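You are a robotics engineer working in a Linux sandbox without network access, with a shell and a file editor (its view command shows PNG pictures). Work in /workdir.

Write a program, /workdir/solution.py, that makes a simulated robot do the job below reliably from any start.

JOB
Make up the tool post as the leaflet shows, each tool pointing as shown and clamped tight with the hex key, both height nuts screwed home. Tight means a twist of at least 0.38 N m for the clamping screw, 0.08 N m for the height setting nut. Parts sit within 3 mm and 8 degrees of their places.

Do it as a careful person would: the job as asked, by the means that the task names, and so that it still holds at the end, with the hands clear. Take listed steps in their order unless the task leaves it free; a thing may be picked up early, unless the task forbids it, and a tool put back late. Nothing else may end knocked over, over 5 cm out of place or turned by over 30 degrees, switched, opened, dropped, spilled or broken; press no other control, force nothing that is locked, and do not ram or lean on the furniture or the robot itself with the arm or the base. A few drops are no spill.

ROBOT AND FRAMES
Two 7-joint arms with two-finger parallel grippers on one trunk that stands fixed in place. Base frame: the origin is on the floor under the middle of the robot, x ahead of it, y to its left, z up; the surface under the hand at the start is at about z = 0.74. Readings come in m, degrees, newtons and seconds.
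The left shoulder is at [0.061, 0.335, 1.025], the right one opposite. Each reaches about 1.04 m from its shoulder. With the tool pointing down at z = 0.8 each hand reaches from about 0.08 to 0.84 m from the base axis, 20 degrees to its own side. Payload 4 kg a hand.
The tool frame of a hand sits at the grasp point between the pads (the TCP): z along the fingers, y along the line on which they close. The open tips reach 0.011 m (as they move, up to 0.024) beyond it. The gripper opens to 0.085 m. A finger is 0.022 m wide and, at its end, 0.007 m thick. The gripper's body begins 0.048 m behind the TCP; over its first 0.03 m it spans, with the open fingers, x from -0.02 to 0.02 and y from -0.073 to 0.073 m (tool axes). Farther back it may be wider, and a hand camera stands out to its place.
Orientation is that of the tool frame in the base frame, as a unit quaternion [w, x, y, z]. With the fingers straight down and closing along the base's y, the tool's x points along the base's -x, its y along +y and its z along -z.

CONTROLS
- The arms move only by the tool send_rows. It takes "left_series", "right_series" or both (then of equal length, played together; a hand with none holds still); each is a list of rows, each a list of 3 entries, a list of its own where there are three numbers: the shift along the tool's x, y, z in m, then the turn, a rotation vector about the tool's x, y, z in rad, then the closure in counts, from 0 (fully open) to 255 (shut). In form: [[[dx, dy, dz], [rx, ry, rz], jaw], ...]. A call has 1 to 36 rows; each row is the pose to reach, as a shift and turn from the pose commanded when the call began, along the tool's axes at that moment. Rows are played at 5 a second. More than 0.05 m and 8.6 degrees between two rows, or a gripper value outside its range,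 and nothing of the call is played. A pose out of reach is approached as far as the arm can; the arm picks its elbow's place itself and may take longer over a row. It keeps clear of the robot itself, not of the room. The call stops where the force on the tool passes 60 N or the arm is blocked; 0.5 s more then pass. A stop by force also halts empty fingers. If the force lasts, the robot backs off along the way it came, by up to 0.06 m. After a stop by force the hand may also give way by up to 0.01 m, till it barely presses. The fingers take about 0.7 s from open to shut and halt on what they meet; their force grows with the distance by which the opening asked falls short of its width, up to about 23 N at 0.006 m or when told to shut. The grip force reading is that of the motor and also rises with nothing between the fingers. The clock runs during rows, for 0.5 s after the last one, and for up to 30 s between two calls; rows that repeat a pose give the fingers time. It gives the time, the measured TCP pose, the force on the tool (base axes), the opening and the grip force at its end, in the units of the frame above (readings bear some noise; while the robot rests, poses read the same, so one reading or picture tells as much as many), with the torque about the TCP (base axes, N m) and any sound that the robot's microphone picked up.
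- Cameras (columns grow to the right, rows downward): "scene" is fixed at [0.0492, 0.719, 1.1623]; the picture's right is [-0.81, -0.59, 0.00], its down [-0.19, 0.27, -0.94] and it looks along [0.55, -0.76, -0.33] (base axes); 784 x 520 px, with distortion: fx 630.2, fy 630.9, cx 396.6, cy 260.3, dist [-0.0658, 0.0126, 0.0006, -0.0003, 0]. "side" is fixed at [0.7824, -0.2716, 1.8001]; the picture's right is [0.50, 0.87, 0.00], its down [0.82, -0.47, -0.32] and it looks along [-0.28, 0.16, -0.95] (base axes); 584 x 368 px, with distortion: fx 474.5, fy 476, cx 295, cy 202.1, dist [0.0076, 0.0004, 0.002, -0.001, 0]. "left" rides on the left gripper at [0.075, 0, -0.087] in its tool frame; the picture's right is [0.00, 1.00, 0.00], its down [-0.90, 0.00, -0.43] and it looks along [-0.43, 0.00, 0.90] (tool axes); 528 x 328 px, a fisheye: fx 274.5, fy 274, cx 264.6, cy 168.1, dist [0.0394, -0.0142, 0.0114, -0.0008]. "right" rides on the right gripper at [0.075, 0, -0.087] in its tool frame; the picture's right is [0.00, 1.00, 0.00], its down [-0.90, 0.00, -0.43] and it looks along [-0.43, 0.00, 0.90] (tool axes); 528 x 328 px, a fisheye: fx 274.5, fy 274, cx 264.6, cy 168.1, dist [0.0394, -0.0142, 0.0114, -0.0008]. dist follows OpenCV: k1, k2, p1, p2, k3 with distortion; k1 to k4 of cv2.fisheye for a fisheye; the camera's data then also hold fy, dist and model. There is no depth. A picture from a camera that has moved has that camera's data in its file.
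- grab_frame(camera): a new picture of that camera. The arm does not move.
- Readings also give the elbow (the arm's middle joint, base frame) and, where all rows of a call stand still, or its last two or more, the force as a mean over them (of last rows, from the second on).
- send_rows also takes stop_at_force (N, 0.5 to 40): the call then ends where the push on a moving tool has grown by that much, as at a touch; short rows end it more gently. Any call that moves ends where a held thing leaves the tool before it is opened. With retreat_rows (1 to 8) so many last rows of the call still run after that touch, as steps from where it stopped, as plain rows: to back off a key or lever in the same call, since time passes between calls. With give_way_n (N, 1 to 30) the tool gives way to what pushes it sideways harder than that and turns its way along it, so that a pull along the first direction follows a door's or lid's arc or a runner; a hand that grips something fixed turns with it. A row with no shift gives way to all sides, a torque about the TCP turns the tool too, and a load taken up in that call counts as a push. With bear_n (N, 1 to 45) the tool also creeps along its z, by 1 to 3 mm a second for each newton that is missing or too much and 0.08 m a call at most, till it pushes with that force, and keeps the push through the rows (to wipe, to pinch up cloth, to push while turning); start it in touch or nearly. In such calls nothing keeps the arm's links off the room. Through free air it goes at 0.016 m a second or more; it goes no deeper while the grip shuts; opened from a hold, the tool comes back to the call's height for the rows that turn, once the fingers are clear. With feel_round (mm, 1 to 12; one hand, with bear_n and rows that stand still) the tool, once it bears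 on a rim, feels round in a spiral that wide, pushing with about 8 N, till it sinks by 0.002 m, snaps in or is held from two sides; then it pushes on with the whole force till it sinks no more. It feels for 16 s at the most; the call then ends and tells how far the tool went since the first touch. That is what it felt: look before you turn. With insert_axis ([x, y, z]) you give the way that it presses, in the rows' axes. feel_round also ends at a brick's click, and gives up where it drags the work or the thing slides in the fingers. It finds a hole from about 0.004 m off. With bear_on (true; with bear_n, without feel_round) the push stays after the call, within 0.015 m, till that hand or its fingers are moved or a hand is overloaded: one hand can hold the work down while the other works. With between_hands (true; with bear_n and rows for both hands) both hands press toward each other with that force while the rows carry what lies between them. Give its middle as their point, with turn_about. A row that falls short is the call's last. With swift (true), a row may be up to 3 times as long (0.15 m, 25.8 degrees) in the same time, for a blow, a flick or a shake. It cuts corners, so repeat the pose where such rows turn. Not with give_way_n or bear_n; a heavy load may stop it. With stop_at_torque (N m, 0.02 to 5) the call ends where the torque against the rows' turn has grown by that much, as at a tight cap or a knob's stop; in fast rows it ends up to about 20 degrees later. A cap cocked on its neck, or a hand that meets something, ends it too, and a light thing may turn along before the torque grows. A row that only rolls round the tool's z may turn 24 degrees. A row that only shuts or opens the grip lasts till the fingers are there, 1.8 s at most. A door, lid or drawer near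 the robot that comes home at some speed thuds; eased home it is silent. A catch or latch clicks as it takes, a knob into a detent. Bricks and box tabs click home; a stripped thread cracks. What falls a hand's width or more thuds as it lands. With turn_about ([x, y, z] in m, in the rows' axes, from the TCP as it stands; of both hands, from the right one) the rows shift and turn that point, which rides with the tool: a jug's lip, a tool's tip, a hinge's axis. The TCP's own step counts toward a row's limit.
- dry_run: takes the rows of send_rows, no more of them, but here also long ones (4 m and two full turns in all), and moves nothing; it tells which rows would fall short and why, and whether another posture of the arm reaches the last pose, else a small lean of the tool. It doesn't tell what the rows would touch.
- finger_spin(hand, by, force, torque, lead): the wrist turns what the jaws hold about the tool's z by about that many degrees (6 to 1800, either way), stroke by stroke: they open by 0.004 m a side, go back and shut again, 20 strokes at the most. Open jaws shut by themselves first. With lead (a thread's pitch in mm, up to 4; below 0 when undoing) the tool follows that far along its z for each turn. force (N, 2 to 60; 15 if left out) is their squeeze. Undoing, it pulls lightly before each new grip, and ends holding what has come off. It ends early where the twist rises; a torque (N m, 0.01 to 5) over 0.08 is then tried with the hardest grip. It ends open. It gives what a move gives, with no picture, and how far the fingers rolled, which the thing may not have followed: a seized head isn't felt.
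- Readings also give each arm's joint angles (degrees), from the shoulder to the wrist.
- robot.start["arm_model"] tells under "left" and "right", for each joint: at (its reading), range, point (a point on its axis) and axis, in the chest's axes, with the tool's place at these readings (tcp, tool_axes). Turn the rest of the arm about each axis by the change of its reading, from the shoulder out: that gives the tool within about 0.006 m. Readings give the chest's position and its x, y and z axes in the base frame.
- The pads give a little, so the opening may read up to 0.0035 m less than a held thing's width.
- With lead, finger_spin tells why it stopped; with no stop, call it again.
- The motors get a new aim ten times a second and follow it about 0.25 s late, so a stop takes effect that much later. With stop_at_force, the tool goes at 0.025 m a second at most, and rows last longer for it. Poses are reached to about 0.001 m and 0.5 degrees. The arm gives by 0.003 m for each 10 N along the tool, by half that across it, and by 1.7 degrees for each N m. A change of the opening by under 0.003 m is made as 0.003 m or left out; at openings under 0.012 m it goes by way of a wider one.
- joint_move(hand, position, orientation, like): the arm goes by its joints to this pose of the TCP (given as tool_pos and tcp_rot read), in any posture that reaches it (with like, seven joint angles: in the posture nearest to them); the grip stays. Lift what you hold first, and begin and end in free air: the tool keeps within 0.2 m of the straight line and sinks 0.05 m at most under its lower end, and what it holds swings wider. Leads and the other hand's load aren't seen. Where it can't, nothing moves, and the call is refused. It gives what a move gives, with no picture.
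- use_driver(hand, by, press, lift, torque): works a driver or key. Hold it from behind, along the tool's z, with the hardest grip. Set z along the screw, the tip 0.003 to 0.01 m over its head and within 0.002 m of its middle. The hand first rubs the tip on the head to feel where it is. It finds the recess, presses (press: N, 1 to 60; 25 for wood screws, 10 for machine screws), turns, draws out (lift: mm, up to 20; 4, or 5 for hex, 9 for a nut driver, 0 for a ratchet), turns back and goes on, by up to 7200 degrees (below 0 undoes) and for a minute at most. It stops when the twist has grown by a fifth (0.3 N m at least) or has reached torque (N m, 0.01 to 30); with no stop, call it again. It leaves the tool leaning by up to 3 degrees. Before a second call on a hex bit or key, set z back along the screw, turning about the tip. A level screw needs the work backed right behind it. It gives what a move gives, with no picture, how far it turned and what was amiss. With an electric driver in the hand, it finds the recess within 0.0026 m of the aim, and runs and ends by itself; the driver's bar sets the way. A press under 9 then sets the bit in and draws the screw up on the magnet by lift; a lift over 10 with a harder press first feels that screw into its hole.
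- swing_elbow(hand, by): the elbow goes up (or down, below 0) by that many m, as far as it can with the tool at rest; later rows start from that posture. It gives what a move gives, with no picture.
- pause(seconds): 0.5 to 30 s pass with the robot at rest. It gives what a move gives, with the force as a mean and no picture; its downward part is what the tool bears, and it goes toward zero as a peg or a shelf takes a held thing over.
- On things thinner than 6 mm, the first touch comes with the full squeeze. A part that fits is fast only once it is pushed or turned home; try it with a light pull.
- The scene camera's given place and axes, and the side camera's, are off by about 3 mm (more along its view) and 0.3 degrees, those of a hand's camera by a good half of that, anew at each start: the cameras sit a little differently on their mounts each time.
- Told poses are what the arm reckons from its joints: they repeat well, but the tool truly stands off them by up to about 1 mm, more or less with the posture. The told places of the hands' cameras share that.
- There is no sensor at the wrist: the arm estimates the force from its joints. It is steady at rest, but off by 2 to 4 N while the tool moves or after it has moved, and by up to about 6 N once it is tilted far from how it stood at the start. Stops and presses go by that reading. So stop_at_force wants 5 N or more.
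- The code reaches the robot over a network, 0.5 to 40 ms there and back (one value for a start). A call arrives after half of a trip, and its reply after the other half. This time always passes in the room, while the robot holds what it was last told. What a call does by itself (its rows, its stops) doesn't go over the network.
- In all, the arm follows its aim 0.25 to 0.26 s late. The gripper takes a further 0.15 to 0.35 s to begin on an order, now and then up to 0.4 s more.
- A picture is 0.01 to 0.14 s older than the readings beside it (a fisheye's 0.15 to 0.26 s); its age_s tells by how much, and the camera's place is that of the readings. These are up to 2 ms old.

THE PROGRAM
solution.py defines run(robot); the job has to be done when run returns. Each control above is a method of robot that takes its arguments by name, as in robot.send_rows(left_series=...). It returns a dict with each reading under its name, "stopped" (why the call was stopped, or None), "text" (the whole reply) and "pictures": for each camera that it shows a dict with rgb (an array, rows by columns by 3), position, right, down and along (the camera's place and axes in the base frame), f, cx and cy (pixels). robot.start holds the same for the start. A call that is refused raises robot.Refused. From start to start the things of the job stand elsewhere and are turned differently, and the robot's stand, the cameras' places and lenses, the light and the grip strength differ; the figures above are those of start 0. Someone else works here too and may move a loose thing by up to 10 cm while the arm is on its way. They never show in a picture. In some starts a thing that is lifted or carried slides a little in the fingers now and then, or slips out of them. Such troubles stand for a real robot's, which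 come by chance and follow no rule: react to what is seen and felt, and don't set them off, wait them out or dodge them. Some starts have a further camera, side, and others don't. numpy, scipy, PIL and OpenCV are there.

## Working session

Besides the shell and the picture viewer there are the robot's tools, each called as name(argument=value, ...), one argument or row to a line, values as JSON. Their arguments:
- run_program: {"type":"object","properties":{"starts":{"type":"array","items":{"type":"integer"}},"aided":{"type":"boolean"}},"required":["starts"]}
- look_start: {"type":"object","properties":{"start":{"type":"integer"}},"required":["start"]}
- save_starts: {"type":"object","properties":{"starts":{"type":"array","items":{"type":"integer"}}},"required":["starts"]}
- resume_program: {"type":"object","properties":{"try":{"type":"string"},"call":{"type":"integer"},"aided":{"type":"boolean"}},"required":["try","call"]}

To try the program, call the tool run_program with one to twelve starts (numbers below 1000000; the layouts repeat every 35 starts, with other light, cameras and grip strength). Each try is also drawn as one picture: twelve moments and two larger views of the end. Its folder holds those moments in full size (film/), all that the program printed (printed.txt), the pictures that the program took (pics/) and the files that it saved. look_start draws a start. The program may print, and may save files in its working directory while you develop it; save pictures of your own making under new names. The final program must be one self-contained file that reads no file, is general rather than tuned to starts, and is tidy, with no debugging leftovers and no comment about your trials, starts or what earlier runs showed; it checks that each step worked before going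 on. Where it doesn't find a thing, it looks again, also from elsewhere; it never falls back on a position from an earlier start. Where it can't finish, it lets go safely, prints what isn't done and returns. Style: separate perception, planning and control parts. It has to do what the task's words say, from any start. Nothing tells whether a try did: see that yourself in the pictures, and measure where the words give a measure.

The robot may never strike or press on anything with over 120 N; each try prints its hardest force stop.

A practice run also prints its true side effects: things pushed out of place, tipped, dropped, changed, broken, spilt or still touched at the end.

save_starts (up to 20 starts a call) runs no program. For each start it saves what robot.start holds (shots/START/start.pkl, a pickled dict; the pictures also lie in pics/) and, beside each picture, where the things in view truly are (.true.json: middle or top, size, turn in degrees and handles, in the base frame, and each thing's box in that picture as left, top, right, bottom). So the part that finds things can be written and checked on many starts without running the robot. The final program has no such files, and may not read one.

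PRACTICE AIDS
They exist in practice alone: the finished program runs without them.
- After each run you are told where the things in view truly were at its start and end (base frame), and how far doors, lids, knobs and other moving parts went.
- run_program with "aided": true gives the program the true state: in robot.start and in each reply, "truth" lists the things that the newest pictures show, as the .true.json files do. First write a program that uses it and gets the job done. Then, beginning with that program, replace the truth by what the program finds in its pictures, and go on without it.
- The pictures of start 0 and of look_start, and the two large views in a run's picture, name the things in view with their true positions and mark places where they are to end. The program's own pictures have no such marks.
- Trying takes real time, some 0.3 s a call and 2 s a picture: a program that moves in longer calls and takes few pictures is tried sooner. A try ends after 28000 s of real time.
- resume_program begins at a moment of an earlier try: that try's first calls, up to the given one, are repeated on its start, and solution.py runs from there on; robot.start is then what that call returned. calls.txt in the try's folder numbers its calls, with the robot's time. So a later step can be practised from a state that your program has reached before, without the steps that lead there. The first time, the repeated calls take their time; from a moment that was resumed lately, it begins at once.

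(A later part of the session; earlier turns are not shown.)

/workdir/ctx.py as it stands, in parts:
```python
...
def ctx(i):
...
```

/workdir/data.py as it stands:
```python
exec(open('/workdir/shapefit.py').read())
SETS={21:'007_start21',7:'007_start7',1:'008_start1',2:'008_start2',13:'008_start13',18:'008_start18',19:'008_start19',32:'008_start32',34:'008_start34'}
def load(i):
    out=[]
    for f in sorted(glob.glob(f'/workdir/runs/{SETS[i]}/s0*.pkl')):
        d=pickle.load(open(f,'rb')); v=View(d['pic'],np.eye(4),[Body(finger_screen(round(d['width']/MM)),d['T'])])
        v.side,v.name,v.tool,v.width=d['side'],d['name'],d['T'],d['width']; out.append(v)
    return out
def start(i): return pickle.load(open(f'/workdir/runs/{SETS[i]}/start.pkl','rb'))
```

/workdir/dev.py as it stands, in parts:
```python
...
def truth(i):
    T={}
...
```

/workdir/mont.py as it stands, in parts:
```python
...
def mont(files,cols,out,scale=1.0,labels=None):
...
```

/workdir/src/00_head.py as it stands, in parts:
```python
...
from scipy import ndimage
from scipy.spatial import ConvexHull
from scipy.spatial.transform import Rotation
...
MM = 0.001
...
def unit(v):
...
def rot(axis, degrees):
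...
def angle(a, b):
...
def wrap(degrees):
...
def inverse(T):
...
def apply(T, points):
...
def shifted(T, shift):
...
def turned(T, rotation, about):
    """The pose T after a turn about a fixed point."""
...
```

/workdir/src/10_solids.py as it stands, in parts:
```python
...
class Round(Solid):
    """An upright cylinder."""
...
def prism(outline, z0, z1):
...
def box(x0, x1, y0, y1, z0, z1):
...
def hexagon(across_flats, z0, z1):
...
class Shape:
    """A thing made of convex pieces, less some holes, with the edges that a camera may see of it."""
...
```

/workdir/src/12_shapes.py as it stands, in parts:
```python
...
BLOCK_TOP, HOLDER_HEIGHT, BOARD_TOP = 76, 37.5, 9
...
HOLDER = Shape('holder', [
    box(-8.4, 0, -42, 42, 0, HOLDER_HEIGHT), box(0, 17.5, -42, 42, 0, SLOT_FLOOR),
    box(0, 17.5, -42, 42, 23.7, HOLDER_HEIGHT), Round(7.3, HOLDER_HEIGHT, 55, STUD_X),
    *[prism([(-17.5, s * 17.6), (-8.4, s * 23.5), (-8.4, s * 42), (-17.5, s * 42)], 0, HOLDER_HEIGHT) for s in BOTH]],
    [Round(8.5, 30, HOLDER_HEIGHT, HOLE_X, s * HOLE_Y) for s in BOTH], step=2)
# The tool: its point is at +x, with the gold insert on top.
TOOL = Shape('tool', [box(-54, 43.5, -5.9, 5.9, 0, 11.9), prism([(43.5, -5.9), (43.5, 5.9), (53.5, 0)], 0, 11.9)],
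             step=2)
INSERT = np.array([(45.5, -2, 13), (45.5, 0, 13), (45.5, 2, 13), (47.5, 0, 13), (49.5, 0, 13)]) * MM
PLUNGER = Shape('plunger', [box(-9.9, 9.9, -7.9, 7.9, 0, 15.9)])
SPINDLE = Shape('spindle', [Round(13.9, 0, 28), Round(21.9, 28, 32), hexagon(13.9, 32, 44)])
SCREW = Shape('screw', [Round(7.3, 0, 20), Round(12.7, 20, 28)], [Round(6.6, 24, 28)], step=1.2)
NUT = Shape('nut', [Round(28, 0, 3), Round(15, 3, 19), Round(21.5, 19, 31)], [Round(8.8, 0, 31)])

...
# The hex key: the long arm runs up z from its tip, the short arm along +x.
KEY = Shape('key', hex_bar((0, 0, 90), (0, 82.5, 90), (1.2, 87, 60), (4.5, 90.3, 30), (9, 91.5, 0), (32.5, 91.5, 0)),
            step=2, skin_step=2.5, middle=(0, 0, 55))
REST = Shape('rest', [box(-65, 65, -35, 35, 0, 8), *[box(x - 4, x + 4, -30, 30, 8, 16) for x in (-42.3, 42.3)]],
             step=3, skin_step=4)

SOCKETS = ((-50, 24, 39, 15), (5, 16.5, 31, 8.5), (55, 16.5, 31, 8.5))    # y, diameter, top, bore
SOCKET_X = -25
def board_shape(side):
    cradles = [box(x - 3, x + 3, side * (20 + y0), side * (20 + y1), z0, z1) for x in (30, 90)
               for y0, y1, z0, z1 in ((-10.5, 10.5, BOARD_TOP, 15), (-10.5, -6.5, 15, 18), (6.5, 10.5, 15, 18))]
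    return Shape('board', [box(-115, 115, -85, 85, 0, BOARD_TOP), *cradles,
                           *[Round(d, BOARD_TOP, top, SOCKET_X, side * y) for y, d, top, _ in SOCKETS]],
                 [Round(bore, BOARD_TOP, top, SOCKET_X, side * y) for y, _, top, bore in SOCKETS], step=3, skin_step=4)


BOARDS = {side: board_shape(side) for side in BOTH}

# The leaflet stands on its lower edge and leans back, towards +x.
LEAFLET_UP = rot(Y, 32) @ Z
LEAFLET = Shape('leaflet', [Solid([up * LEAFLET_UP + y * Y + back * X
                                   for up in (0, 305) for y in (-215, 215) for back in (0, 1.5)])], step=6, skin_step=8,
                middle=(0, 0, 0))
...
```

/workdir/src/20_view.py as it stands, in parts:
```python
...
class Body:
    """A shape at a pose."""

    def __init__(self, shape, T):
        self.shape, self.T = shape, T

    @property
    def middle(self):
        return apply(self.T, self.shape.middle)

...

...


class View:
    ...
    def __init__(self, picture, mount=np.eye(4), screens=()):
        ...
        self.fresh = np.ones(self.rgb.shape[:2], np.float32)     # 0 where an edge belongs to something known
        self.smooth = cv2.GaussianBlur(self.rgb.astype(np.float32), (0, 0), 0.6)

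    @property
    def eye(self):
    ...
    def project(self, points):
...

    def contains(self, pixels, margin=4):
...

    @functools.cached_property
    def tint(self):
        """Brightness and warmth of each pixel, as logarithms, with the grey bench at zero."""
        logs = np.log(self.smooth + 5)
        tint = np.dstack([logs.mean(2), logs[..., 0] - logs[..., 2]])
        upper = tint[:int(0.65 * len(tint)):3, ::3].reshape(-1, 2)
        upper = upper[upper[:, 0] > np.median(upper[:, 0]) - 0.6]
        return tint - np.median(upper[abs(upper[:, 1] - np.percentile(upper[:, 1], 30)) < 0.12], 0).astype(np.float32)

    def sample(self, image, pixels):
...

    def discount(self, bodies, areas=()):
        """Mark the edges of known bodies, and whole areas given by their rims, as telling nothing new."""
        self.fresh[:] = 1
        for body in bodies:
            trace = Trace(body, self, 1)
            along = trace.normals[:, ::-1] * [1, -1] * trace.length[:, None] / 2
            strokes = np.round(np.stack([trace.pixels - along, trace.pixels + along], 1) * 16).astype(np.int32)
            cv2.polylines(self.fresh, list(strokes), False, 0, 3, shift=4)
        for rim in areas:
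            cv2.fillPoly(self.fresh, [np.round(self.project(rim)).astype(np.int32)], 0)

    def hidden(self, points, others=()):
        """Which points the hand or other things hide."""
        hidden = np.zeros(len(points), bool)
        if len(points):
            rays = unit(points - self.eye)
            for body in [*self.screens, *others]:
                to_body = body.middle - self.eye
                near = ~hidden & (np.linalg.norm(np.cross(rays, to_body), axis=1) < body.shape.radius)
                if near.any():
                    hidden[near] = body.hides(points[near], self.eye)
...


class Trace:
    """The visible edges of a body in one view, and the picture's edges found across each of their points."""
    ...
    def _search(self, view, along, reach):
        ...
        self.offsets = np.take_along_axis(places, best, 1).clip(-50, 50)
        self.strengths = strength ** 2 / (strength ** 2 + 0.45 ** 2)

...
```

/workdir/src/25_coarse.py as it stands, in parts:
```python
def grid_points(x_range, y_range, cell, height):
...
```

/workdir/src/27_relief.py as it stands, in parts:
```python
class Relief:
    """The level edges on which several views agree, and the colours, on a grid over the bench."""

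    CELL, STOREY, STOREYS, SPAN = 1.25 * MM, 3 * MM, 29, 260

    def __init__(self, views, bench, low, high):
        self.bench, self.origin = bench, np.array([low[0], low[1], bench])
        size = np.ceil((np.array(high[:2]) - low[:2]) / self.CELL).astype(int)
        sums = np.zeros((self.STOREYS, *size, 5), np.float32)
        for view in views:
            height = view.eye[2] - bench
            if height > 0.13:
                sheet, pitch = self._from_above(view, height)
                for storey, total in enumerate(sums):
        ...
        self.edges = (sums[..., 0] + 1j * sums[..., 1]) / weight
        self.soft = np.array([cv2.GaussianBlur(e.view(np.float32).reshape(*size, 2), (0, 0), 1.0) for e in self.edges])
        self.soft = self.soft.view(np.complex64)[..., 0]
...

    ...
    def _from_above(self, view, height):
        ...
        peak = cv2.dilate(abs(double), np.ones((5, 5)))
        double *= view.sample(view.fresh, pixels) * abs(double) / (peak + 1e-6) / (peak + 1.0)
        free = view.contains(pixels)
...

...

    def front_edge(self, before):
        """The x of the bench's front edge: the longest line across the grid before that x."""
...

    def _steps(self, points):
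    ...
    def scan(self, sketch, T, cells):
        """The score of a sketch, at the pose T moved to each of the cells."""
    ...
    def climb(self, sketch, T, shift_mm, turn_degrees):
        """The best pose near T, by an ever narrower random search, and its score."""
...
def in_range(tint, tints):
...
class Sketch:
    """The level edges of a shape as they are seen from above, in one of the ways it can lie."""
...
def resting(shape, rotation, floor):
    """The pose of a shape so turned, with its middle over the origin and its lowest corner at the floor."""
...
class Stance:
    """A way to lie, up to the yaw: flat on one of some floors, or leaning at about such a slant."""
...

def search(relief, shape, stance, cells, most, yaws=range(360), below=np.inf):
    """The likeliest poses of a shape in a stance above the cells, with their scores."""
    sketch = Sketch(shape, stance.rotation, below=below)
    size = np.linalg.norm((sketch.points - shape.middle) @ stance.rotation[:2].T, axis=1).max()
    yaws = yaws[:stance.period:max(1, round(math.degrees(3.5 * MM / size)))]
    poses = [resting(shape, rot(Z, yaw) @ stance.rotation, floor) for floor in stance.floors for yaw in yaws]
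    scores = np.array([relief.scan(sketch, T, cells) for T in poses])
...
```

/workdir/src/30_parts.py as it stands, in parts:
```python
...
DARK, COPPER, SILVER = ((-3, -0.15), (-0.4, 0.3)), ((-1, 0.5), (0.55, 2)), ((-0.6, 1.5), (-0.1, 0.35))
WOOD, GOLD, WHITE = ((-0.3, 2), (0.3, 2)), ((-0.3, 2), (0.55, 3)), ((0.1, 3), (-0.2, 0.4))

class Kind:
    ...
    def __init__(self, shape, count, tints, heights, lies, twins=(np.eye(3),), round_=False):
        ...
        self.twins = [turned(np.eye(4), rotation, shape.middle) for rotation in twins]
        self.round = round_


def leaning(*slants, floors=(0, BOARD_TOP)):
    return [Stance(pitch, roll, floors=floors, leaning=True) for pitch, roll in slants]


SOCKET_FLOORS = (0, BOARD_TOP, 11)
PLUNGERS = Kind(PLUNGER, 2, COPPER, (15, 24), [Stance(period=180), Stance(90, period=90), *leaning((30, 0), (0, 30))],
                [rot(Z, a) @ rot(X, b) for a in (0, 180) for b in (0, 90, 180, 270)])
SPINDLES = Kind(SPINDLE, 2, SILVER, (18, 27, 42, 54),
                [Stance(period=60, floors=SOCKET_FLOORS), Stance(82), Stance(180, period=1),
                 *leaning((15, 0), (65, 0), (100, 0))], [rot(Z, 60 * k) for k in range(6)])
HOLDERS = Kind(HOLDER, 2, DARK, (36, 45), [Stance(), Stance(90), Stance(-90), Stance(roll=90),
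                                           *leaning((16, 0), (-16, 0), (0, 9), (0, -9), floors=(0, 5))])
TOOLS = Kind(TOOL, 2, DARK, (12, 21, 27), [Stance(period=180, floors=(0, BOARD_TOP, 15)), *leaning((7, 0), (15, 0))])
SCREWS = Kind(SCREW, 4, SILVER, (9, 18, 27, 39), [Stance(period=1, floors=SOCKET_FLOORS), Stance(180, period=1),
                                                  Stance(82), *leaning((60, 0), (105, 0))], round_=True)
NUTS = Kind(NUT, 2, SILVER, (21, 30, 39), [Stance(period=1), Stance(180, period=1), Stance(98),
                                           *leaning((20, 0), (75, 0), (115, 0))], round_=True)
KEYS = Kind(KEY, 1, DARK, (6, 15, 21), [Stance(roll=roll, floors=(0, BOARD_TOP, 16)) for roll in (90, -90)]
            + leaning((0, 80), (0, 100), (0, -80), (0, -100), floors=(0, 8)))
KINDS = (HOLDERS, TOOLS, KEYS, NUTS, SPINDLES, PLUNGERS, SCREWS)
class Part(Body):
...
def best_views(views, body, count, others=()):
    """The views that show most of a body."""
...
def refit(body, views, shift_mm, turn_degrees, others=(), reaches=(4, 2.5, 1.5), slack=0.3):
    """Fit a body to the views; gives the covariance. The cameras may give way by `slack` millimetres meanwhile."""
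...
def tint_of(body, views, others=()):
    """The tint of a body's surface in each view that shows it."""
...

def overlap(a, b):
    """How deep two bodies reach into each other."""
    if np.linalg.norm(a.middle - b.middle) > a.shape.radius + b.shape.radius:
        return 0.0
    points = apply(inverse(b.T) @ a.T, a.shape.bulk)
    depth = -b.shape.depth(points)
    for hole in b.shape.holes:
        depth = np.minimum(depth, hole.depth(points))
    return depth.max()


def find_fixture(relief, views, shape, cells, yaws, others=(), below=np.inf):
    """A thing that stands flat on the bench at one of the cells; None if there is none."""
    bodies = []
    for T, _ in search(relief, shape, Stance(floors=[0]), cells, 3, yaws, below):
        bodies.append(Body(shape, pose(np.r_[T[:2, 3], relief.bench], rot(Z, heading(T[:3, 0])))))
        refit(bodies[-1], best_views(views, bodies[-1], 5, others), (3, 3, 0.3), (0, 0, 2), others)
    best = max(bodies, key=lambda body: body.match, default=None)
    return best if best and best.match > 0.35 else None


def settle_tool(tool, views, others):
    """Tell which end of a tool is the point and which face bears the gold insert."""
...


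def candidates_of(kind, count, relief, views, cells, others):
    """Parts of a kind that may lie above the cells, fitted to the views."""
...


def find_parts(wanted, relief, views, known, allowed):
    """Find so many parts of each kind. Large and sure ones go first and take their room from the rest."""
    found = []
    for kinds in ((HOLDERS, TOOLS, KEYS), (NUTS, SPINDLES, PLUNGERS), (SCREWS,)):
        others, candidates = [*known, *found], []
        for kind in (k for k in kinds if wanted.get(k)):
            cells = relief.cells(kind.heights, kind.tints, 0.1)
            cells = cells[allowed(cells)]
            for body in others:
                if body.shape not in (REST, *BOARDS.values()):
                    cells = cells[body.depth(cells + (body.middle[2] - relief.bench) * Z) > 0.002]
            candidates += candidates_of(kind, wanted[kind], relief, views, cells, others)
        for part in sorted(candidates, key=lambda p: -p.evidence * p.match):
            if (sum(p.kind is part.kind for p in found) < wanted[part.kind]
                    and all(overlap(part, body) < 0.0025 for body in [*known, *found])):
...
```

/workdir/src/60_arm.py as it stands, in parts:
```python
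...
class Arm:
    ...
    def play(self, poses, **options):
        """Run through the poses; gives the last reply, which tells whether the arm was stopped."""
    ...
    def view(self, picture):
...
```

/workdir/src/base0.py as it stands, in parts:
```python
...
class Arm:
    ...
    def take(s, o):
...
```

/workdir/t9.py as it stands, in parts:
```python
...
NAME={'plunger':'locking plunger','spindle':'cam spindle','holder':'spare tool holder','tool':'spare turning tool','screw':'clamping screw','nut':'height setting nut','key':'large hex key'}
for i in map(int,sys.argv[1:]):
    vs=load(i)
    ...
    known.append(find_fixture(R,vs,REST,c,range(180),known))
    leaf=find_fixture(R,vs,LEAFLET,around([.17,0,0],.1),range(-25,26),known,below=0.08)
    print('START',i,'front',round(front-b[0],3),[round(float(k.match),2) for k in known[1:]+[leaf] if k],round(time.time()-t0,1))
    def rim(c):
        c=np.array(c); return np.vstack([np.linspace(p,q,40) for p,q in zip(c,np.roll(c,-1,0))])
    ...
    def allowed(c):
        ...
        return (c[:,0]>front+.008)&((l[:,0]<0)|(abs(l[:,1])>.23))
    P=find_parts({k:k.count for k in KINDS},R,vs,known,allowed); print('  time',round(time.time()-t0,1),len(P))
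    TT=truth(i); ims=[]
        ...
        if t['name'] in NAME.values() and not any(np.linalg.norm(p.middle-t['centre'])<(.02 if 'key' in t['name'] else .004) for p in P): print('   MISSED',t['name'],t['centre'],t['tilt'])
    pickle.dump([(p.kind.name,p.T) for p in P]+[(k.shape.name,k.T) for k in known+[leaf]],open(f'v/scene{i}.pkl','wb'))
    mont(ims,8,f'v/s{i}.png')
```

View /workdir/v/a.png

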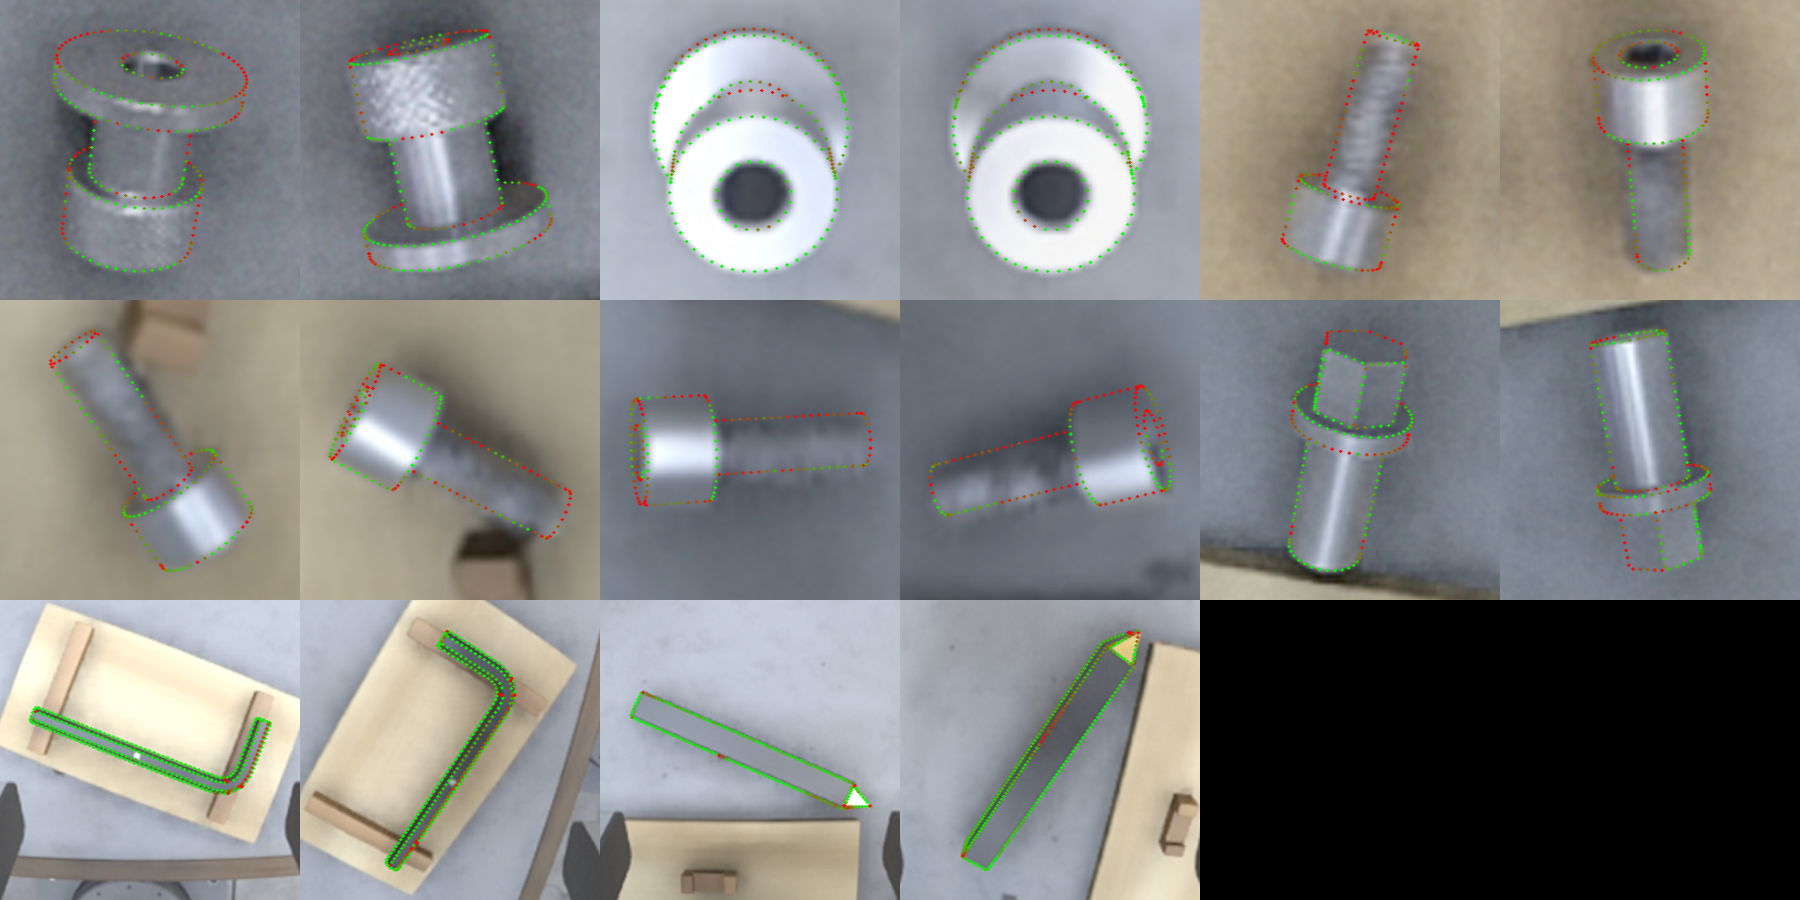

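```bash
cd /workdir && python3 - <<'EOF'
s=open('src/12_shapes.py').read()
s=s.replace("[Round(13.9, 0, 28), Round(21.9, 28, 32), hexagon(13.9, 32, 44)]","[Round(13.9, 0.4, 28), Round(21.4, 28, 31.6), hexagon(13.9, 31.6, 43.7)]")
s=s.replace("Round(7.3, 0, 20)","Round(7, 0.3, 20)")
s=s.replace("[Round(28, 0, 3), Round(15, 3, 19), Round(21.5, 19, 31)], [Round(8.8, 0, 31)]","[Round(29.5, 0, 4), Round(15.3, 4, 19.2), Round(21.8, 19.2, 31)], [Round(9.4, 0, 31)]")
s=s.replace("(0, 0, 90), (0, 82.5, 90), (1.2, 87, 60), (4.5, 90.3, 30), (9, 91.5, 0), (32.5, 91.5, 0)","(0, 0, 90), (0, 82.3, 90), (1.3, 87, 60), (4.7, 90.4, 30), (9.4, 91.7, 0), (32.7, 91.7, 0)")
s=s.replace("""[box(-54, 43.5, -5.9, 5.9, 0, 11.9), prism([(43.5, -5.9), (43.5, 5.9), (53.5, 0)], 0, 11.9)],
             step=2)""","""[box(-54, 43.7, -5.9, 5.9, 0, 12), prism([(43.7, -5.9), (43.7, 5.9), (52.5, 0)], 0, 12),
                      prism([(43.7, -4.9), (43.7, 4.9), (54, 0)], 12, 13)], step=2, middle=(0, 0, 6))""")
s=s.replace("box(x - 3, x + 3, side","box(x - 4, x + 4, side").replace("((-10.5, 10.5, BOARD_TOP, 15), (-10.5, -6.5, 15, 18), (6.5, 10.5, 15, 18))","((-11.3, 11.3, BOARD_TOP, 16), (-11.3, -6.5, 16, 19.5), (6.5, 11.3, 16, 19.5))")
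s=s.replace("SOCKETS = ((-50, 24, 39, 15), (5, 16.5, 31, 8.5), (55, 16.5, 31, 8.5))","SOCKETS = ((-50, 24, 39, 15), (5, 16.5, 31, 8.4), (55, 16.5, 31, 8.4))")
s=s.replace("\n# The leaflet stands","SLABS = {shape: Shape('slab', shape.solids[:1], step=3, skin_step=20) for shape in (REST, *BOARDS.values())}\n\n# The leaflet stands")
open('src/12_shapes.py','w').write(s)

s=open('src/20_view.py').read()
s=s.replace("self.strengths = strength ** 2 / (strength ** 2 + 0.45 ** 2)","self.strengths = strength ** 2 / (strength ** 2 + view.faint ** 2)")
s=s.replace('''    @property
    def eye(self):''','''        grain = np.linalg.norm(np.diff(self.smooth, axis=1), axis=2) / np.sqrt(self.smooth[:, 1:].mean(2) + 20)
        self.faint = max(2.0 * float(np.median(grain)), 0.2)     # the contrast at which an edge counts half

    @property
    def eye(self):''').replace("(0, 0), 0.6)\n\n        grain","(0, 0), 0.7)\n        grain")
s=s.replace("trace = Trace(body, self, 1)","trace = Trace(Body(SLABS.get(body.shape, body.shape), body.T), self, 1)")
open('src/20_view.py','w').write(s)

s=open('src/27_relief.py').read()
s=s.replace("/ (peak + 1.0)","/ (peak + 8 * view.faint ** 2)")
s=s.replace('''        self.soft = np.array''','''        self.soft = np.array''')
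s=s.replace('''def search(relief, shape, stance, cells, most, yaws=range(360), below=np.inf):
    """The likeliest poses of a shape in a stance above the cells, with their scores."""
    sketch = Sketch(shape, stance.rotation, below=below)
''','''@functools.cache
def sketch_of(shape, stance):
    return Sketch(shape, stance.rotation, below=0.08 if shape is LEAFLET else np.inf)


def search(relief, shape, stance, cells, most, yaws=range(360), possible=lambda T: True):
    """The likeliest poses of a shape in a stance above the cells, with their scores."""
    sketch = sketch_of(shape, stance)
''')
a=s.index("    poses = [resting(shape"); s=s[:a]+'''    found = []
    for floor in stance.floors:
        poses = [resting(shape, rot(Z, yaw) @ stance.rotation, floor) for yaw in yaws]
        scores = np.array([relief.scan(sketch, T, cells) for T in poses])
        for _ in range(most):
            i, k = np.unravel_index(scores.argmax(), scores.shape)
            if scores[i, k] > 0.015:
                T, score = relief.climb(sketch, shifted(poses[i], cells[k]), stance.shift_mm, stance.turn_degrees)
                found += [(T, score)] * bool(possible(T))
            scores[np.ix_(abs(wrap(np.array(yaws) - yaws[i])) < 40, np.linalg.norm(cells - cells[k], axis=1) < 0.006)] = 0
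    return sorted(found, key=lambda item: -item[1])[:most]
'''
open('src/27_relief.py','w').write(s)

s=open('src/30_parts.py').read()
s=s.replace("def find_fixture(relief, views, shape, cells, yaws, others=(), below=np.inf):","def find_fixture(relief, views, shape, cells, yaws, others=()):").replace("cells, 3, yaws, below)","cells, 3, yaws)")
s=s.replace("floors=(0, BOARD_TOP, 15))","floors=(0, BOARD_TOP, 16))")
a=s.index('def overlap'); b=s.index('def find_fixture')
s=s[:a]+'''def overlap(a, b):
    """How deep two bodies reach into each other; below zero, the gap between them."""
    if np.linalg.norm(a.middle - b.middle) > a.shape.radius + b.shape.radius + 0.005:
        return -0.005
    points = apply(inverse(b.T) @ a.T, a.shape.bulk)
    depth = -b.shape.depth(points)
    for hole in b.shape.holes:
        depth = np.minimum(depth, hole.depth(points))
    return depth.max()


def borne(body, others, bench, play):
    """Whether a body rests on something and reaches into nothing, give or take the play."""
    deepest = max(bench - apply(body.T, body.shape.corners)[:, 2].min(), *[overlap(body, other) for other in others])
    return abs(deepest) < play


'''+s[b:]
a=s.index('def candidates_of')
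s=s[:a]+'''def explain(kinds, relief, views, cells, others):
    """The part that best explains what is seen above a patch of cells, or None."""
    best = None
    for slanted in (False, True):
        for kind in kinds:
            for stance in (s for s in kind.stances if s.leaning == slanted):
                for T, _ in search(relief, kind.shape, stance, cells, 1 if stance.period < 100 else 2,
                                   possible=lambda T: borne(Body(kind.shape, T), others, relief.bench, 0.0035)):
                    part = Part(kind, T)
                    shown = best_views(views, part, 5, others)
                    refit(part, shown, stance.shift_mm, stance.turn_degrees, others)
                    part.worth = part.evidence * part.match * (0.8 if slanted else 1)
                    if (part.match > 0.42 and (best is None or part.worth > best.worth)
                            and borne(part, others, relief.bench, 0.003) and kind.tinted(tint_of(part, shown, others))):
                        best = part
        if best and best.match > 0.68:
            break
    if best and best.kind is TOOLS:
        tool = settle_tool(best, best_views(views, best, 6, others), others)
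        best.T = tool.T
    return best


def find_parts(wanted, relief, views, known, allowed):
    """Find so many parts of each kind, patch by patch from the busiest on; the large ones first."""
    found = []
    for group, radius in (((HOLDERS, TOOLS, KEYS), 0.06), ((PLUNGERS,), 0.016), ((NUTS, SPINDLES, SCREWS), 0.02)):
        kinds, parts = [kind for kind in group if wanted.get(kind)], []
        if not kinds:
            continue
        cells = relief.cells(sorted({h for kind in kinds for h in kind.heights}), kinds[0].tints, BUSY)
        cells = cells[allowed(cells) & outside(cells, [b for b in [*known, *found] if b.shape not in SLABS], relief.bench)]
        for _ in range(2 * sum(wanted[kind] for kind in kinds) + 8):
            if not len(cells) or all(sum(p.kind is k and p.match > 0.55 for p in parts) >= wanted[k] for k in kinds):
                break
            weights = relief.busy_at(cells)
            crowd = cKDTree(cells).query_ball_point(cells, radius / 3)
            distance = np.linalg.norm(cells - cells[np.argmax([weights[near].sum() for near in crowd])], axis=1)
            part = explain(kinds, relief, views, cells[distance < radius], [*known, *found, *parts])
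            keep = distance > radius / 2
            if part:
                parts.append(part)
                keep = (distance > radius / 10) & outside(cells, [part], relief.bench, radius / 4)
            cells = cells[keep]
        for kind in kinds:
            found += sorted((p for p in parts if p.kind is kind), key=lambda p: -p.worth)[:wanted[kind]]
    return found


def outside(cells, bodies, bench, margin=0.004):
    """Which cells of the bench lie clear of the bodies, as seen from above."""
    clear = np.ones(len(cells), bool)
    for body in bodies:
        clear &= cKDTree(apply(body.T, body.shape.skin)[:, :2]).query(cells[:, :2])[0] > margin
    return clear
'''
s=s.replace("        self.round = round_\n",'''        self.round = round_

    def tinted(self, tints):
        """Whether these tints, one for each view, may be those of such a part."""
        (darkest, brightest), (coldest, warmest) = self.tints
        return len(tints) > 0 and in_range(np.median(tints, 0), ((darkest - 0.4, brightest + 0.1), (coldest - 0.1, warmest + 0.1)))
''')
s=s.replace("WOOD, GOLD, WHITE = ((-0.3, 2), (0.3, 2)), ((-0.3, 2), (0.55, 3)), ((0.1, 3), (-0.2, 0.4))","WOOD, GOLD = ((-0.3, 2), (0.3, 2)), ((-0.3, 2), (0.55, 3))\nBUSY = 0.11")
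open('src/30_parts.py','w').write(s)
s=open('src/27_relief.py').read()
s=s.replace("    def front_edge(","""    def busy_at(self, cells):
        return self.busy.take(self._steps(cells - self.origin))

    def front_edge(""")
open('src/27_relief.py','w').write(s)
s=open('src/00_head.py').read().replace("import ConvexHull","import ConvexHull, cKDTree"); open('src/00_head.py','w').write(s)
s=open('t9.py').read().replace(",known,below=0.08)",",known)").replace("    pickle.dump([(p.kind","    if len(P)<16 or 1: pickle.dump([(p.kind")
s=s.replace("for i in map(int","""_ex=explain
def explain(kinds,relief,views,cells,others):
    t=time.time(); p=_ex(kinds,relief,views,cells,others)
    if len(sys.argv)==2: print('   patch',np.round(cells.mean(0)[:2],3),len(cells),round(float(relief.busy_at(cells).max()),2),p and (p.kind.name,round(float(p.match),2),round(p.evidence),round(angle(p.T[:3,2],Z))),round(time.time()-t,1))
    return p
for i in map(int""")
open('t9.py','w').write(s)
EOF
python3 -c "
exec(open('data.py').read())
print([[round(v.faint,2) for v in load(i) if v.name=='survey'][::5] for i in SETS])"; OMP_NUM_THREADS=1 python3 t9.py 1
```

```text
[[0.27, 0.27, 0.35, 0.33], [0.2, 0.21, 0.24, 0.21], [0.36, 0.38, 0.22, 0.2], [0.2, 0.2, 0.31, 0.28], [0.21, 0.22, 0.27, 0.23], [0.33, 0.33, 0.29, 0.26], [0.33, 0.34, 0.26, 0.23], [0.2, 0.2, 0.2, 0.2], [0.31, 0.33, 0.23, 0.2]]
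START 1 front -0.258 [0.81, 0.84, 0.77, 0.78] 7.8
   patch [0.448 0.158] 928 0.38 ('holder', 0.68, 227, 0) 4.7
   patch [ 0.435 -0.058] 666 0.48 ('key', 0.73, 208, 90) 1.3
   patch [ 0.641 -0.423] 1154 0.33 ('holder', 0.75, 313, 0) 2.7
   patch [ 0.458 -0.228] 731 0.43 None 4.6
   patch [0.481 0.279] 502 0.39 ('tool', 0.78, 164, 10) 4.7
   patch [ 0.745 -0.288] 674 0.33 ('tool', 0.75, 172, 179) 3.0
   patch [ 0.581 -0.215] 79 0.29 None 0.2
   patch [ 0.578 -0.211] 45 0.27 None 0.2
   patch [ 0.58  -0.269] 44 0.28 None 0.5
   patch [0.584 0.281] 43 0.27 None 0.5
   patch [ 0.58 -0.32] 40 0.27 None 0.4
   patch [0.581 0.174] 71 0.27 None 0.3
   patch [0.582 0.231] 40 0.27 None 0.3
   patch [0.579 0.181] 48 0.26 None 0.2
   patch [0.532 0.099] 42 0.24 ('plunger', 0.77, 65, 0) 0.2
   patch [0.587 0.181] 29 0.25 None 0.3
   patch [0.704 0.163] 76 0.22 ('plunger', 0.75, 53, 1) 0.3
   patch [ 0.442 -0.241] 193 0.43 ('nut', 0.77, 137, 0) 1.1
   patch [ 0.458 -0.056] 110 0.48 None 2.0
   patch [ 0.455 -0.068] 51 0.42 None 1.7
   patch [ 0.469 -0.031] 112 0.46 None 2.1
   patch [ 0.418 -0.063] 124 0.37 ('screw', 0.45, 11, 102) 1.9
   patch [ 0.614 -0.422] 132 0.33 None 2.9
   patch [0.518 0.298] 94 0.38 None 2.2
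   patch [0.484 0.299] 91 0.39 None 1.7
   patch [ 0.62  -0.403] 113 0.32 None 2.8
   patch [ 0.452 -0.211] 138 0.34 None 2.3
   patch [ 0.737 -0.277] 130 0.31 None 3.1
   patch [0.447 0.192] 130 0.35 None 1.8
   patch [ 0.606 -0.439] 110 0.33 None 2.8
   patch [ 0.628 -0.471] 113 0.31 None 2.5
   patch [ 0.425 -0.042] 93 0.37 None 2.1
   patch [ 0.628 -0.388] 108 0.28 None 2.9
   patch [0.456 0.092] 118 0.34 None 2.5
   patch [0.466 0.186] 109 0.35 None 2.0
   patch [0.918 0.252] 144 0.28 None 1.4
   patch [ 0.772 -0.296] 106 0.33 None 2.8
   patch [ 0.745 -0.258] 97 0.3 None 3.0
   patch [ 0.503 -0.356] 148 0.3 None 2.2
   patch [0.459 0.299] 70 0.36 None 1.9
   patch [ 0.475 -0.017] 72 0.42 ('screw', 0.43, 13, 83) 2.2
  time 97.7 10
   BAD tool 0.75 172 [ 0.753 -0.292  0.747] 179 67 | ([0.749, -0.304, 0.746], 0, -23.0)
   BAD screw 0.43 13 [ 0.469 -0.006  0.754] 83 166 | ([0.599, 0.203, 0.754], 81, -29.0)
   BAD screw 0.45 11 [ 0.427 -0.063  0.755] 102 -154 | ([0.626, -0.216, 0.754], 81, 159.0)
   MISSED cam spindle [0.704, -0.15, 0.762] 0
   MISSED spare turning tool [0.749, -0.304, 0.746] 0
   MISSED cam spindle [0.635, 0.176, 0.771] 0
   MISSED clamping screw [0.626, -0.216, 0.754] 81
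   MISSED clamping screw [0.612, -0.287, 0.754] 81
   MISSED clamping screw [0.599, 0.203, 0.754] 81
   MISSED clamping screw [0.615, 0.277, 0.754] 81
   MISSED height setting nut [0.692, 0.344, 0.752] 98
```

```bash
cd /workdir && python3 - <<'EOF'
s=open('src/20_view.py').read()
a=s.index("    def discount("); b=s.index("    def hidden(")
s=s[:a]+'''    def discount(self, bodies, areas=()):
        """Mark known bodies (of slabs the edges alone) and areas, given by their corners, as telling nothing new."""
        self.fresh[:] = 1
        rims = [(corners, True) for corners in areas]
        for body in bodies:
            if body.shape in SLABS:
                corners = apply(body.T, body.shape.solids[0].corners)
                rims += [(corners[face], False) for face in ([0, 2, 6, 4], [1, 3, 7, 5])]
            elif self.contains(self.project(body.middle), -80):
                for solid in body.shape.solids:
                    outline = cv2.convexHull(self.project(apply(body.T, solid.corners)).astype(np.float32), returnPoints=False)
                    rims.append((apply(body.T, solid.corners[outline[:, 0]]), True))
        for corners, filled in rims:
            rim = np.linspace(corners, np.roll(corners, -1, 0), 20, axis=1).reshape(-1, 3)
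            pixels = [np.round(self.project(rim) * 16).astype(np.int32)]
            cv2.polylines(self.fresh, pixels, True, 0, 4, shift=4)
            if filled:
                cv2.fillPoly(self.fresh, pixels, 0, shift=4)

'''+s[b:]
s=s.replace("np.roll(corners, -1, 0), 20, axis=1)","np.roll(corners, -1, 0), 40, axis=1)")
open('src/20_view.py','w').write(s)
s=open('src/12_shapes.py').read()
s=s.replace("SLABS = {shape: Shape('slab', shape.solids[:1], step=3, skin_step=20) for shape in (REST, *BOARDS.values())}","SLABS = (REST, *BOARDS.values())")
open('src/12_shapes.py','w').write(s)

s=open('src/30_parts.py').read()
s=s.replace("Stance(period=180, floors=(0, BOARD_TOP, 16)), *leaning((7, 0), (15, 0))","Stance(floors=(0, BOARD_TOP, 16)), *leaning((7, 0), (-7, 0), (15, 0))")
a=s.index('def settle_tool'); b=s.index('def explain')
s=s[:a]+'''def insert_shows(tool, views, others):
    """Above zero if the views show a bright insert where this pose of a tool has it, below zero if dark steel."""
    vote = 0.0
    for view in views:
        points = apply(tool.T, np.vstack([INSERT, INSERT - 0.018 * X - MM * Z]))
        facing = unit(view.eye - points[0]) @ tool.T[:3, 2]
        if facing > 0.3 and view.contains(view.project(points)).all() and not view.hidden(points, others).any():
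            insert, shank = np.median(view.sample(view.tint, view.project(points).reshape(2, -1, 2)), axis=1)
            vote += facing * (1 if (insert - shank).sum() > 0.6 else -1)
    return vote


def settle_tool(tool, views, others):
    """Tell which end of a tool is the point and which face bears the gold insert."""
    variants = []
    for (flip, about), roll in itertools.product(((0, 0), (180, 0), (180, -5)), (0, 90, 180, 270)):
        variant = Part(TOOLS, tool.T @ turned(np.eye(4), rot(Z, flip) @ rot(X, roll), TOOL.middle + about * MM * X))
        refit(variant, views, 1.5, 2, others, (3, 1.5))
        variants.append((variant.match + 0.08 * np.clip(insert_shows(variant, views, others), -2, 2), variant))
    tool.T = max(variants, key=lambda item: item[0])[1].T


'''+s[b:]
s=s.replace('''        tool = settle_tool(best, best_views(views, best, 6, others), others)
        best.T = tool.T
''','''        settle_tool(best, best_views(views, best, 6, others), others)
''')
s=s.replace("def find_parts(wanted, relief, views, known, allowed):","def find_parts(wanted, views, known, bench, low, high, areas):")
s=s.replace('''        cells = relief.cells(sorted(''','''        for view in views:
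            view.discount([*known, *found], areas)
        relief = Relief(views, bench, low, high, 20)
        cells = relief.cells(sorted(''')
s=s.replace('''        cells = cells[allowed(cells) & outside(cells, [b for b in [*known, *found] if b.shape not in SLABS], relief.bench)]
''','''        cells = cells[outside(cells, [b for b in [*known, *found] if b.shape not in SLABS])]
        for body in (b for b in known if b.shape in SLABS and PLUNGERS in kinds):
            cells = cells[body.depth(cells + 0.014 * Z) > 0.002]
''')
s=s.replace("outside(cells, [part], relief.bench, radius / 4)","outside(cells, [part], radius / 3)").replace("def outside(cells, bodies, bench, margin=0.004)","def outside(cells, bodies, margin=0.004)")
open('src/30_parts.py','w').write(s)
s=open('src/27_relief.py').read()
s=s.replace("CELL, STOREY, STOREYS, SPAN = 1.25 * MM, 3 * MM, 29, 260","CELL, STOREY, SPAN = 1.25 * MM, 3 * MM, 260").replace("def __init__(self, views, bench, low, high):","def __init__(self, views, bench, low, high, storeys=29):").replace("self.STOREYS","storeys")
open('src/27_relief.py','w').write(s)
s=open('t9.py').read()
a=s.index("    def rim(c)"); b=s.index("    P=find_parts")
s=s[:a]+"""    areas=[apply(leaf.T,[u*LEAFLET_UP+y*Y for u,y in((-.002,-.218),(-.002,.218),(.3,.218),(.3,-.218))]),np.array([(x,y,.74) for x,y in((front+.003,-.9),(front+.003,.9),(front-.4,.9),(front-.4,-.9))])]
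"""+s[b:]
s=s.replace("find_parts({k:k.count for k in KINDS},R,vs,known,allowed)","find_parts({k:k.count for k in KINDS},vs,known,.74,[front,b[1]-.55],b+[.26,.55,0],areas)")
open('t9.py','w').write(s)
EOF
OMP_NUM_THREADS=1 python3 t9.py 1
```

```text
START 1 front -0.258 [0.81, 0.84, 0.77, 0.78] 6.3
   patch [ 0.435 -0.058] 669 0.48 ('key', 0.74, 203, 90) 1.1
   patch [0.448 0.158] 922 0.38 ('holder', 0.68, 225, 0) 1.4
   patch [ 0.641 -0.423] 1154 0.33 ('holder', 0.75, 313, 0) 2.3
   patch [ 0.458 -0.228] 731 0.43 None 3.2
   patch [0.481 0.279] 499 0.39 ('tool', 0.78, 154, 10) 4.0
   patch [ 0.745 -0.288] 674 0.33 ('tool', 0.82, 206, 1) 2.5
   patch [0.532 0.099] 42 0.24 ('plunger', 0.77, 65, 0) 0.2
   patch [0.704 0.163] 76 0.22 ('plunger', 0.76, 49, 0) 0.2
   patch [ 0.442 -0.241] 193 0.43 ('nut', 0.77, 137, 0) 0.9
   patch [ 0.417 -0.063] 128 0.37 None 1.3
   patch [ 0.46  -0.053] 116 0.38 None 1.1
   patch [ 0.456 -0.068] 62 0.34 None 1.1
   patch [ 0.47 -0.03] 105 0.34 None 1.4
   patch [ 0.452 -0.209] 129 0.33 None 1.5
   patch [ 0.503 -0.356] 149 0.3 None 1.6
   patch [ 0.424 -0.049] 98 0.28 None 1.3
   patch [ 0.627 -0.215] 176 0.27 None 2.8
   patch [ 0.43  -0.356] 173 0.27 None 1.6
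   patch [ 0.423 -0.267] 147 0.29 None 2.1
   patch [0.52  0.298] 94 0.28 None 1.8
   patch [0.687 0.342] 190 0.27 None 2.3
   patch [0.484 0.001] 107 0.29 None 2.1
   patch [ 0.77  -0.303] 107 0.3 None 2.2
   patch [ 0.428 -0.033] 108 0.28 None 1.8
   patch [0.459 0.189] 133 0.28 None 1.4
   patch [ 0.472 -0.217] 118 0.32 None 2.2
   patch [0.481 0.3  ] 86 0.29 None 1.7
   patch [ 0.628 -0.472] 114 0.27 None 1.9
   patch [ 0.598 -0.333] 129 0.28 None 2.4
   patch [ 0.48  -0.307] 122 0.27 None 1.6
   patch [ 0.425 -0.1  ] 137 0.26 None 1.9
   patch [ 0.452 -0.268] 126 0.28 None 2.1
  time 78.2 8
   MISSED cam spindle [0.704, -0.15, 0.762] 0
   MISSED cam spindle [0.635, 0.176, 0.771] 0
   MISSED clamping screw [0.626, -0.216, 0.754] 81
   MISSED clamping screw [0.612, -0.287, 0.754] 81
   MISSED clamping screw [0.599, 0.203, 0.754] 81
   MISSED clamping screw [0.615, 0.277, 0.754] 81
   MISSED height setting nut [0.692, 0.344, 0.752] 98
```

```bash
cd /workdir && cat > t13.py <<'EOF'
exec(open('ctx.py').read())
ims=[]
for i in map(int,sys.argv[1:]):
    vs,known=ctx(i); vs=[v for v in vs if v.name=='survey']; b=known[0].T[:3,3]
    S=pickle.load(open(f'v/scene{i}.pkl','rb'))
    big=[Body({'holder':HOLDER,'tool':TOOL,'key':KEY}[n],T) for n,T in S if n in('holder','tool','key')]
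    for v in vs: v.discount(known+big)
    t0=time.time(); V_=[]
    for f in (0,.009):
        P=grid_points((b[0]-.26,b[0]+.26),(b[1]-.52,b[1]+.52),.00125,.74+f); s=np.zeros((*P.shape[:2],4),np.float32)
        for v in vs:
            px=v.project(P); ok=v.contains(px); c=v.hidden(P[4::8,4::8].reshape(-1,3)).reshape(P[4::8,4::8].shape[:2])
            ok&=cv2.resize(cv2.dilate(c.astype(np.uint8),np.ones((3,3))),ok.shape[::-1])==0
            m=(ok*v.sample(v.fresh,px)).astype(np.float32); m=cv2.erode(m,np.ones((3,3))); t=v.sample(v.tint[...,0].copy(),px)
            g=lambda sg: cv2.GaussianBlur(t*m,(0,0),sg)/(cv2.GaussianBlur(m,(0,0),sg)+1e-4)
            d=g(0.9)-g(4); w=m*unit(v.eye-P)[...,2]**3
            s+=np.dstack([w,w*d,w*d*d,w*w])
        W=s[...,0]+1e-6; var=(s[...,2]-s[...,1]**2/W)/(W-s[...,3]/W+0.05); V_.append(cv2.blur(var,(9,9)))
    O=np.sqrt(np.minimum(*V_).clip(0)); print(time.time()-t0,np.percentile(O,[50,90]))
    for t in truth(i):
        if any(k in t['name'] for k in('screw','nut','spindle')):
            ij=np.round((np.array(t['centre'][:2])-P[0,0,:2])/.00125).astype(int); print(t['name'][-5:],t['tilt'],round(float(O[ij[0]-4:ij[0]+5,ij[1]-4:ij[1]+5].max()),3),end='; ')
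    ims.append(cv2.cvtColor(np.ascontiguousarray(np.clip(O*1500,0,255).astype(np.uint8)[::-1,::-1]),cv2.COLOR_GRAY2BGR))
mont(ims,2,'v/a.png')
EOF
python3 t13.py 1 2 21 34
```

```text
2.7221152782440186 [0.007  0.0685]
indle 0 0.152; indle 0 0.114; screw 81 0.121; screw 81 0.138; g nut 0 0.238; screw 81 0.205; screw 81 0.156; g nut 98 0.227; 3.7582199573516846 [0.0056 0.0641]
indle 82 0.16; indle 1 0.209; screw 0 0.232; screw 81 0.165; g nut 0 0.236; screw 81 0.158; screw 81 0.108; g nut 0 0.401; 3.682014226913452 [0.007  0.0597]
indle 0 0.139; indle 0 0.193; screw 0 0.216; screw 80 0.098; g nut 0 0.165; screw 0 0.24; screw 81 0.133; g nut 0 0.244; 3.6592581272125244 [0.0065 0.0637]
indle 82 0.179; indle 0 0.187; screw 0 0.214; screw 81 0.122; g nut 0 0.316; screw 81 0.166; screw 81 0.163; g nut 0 0.161; 
```

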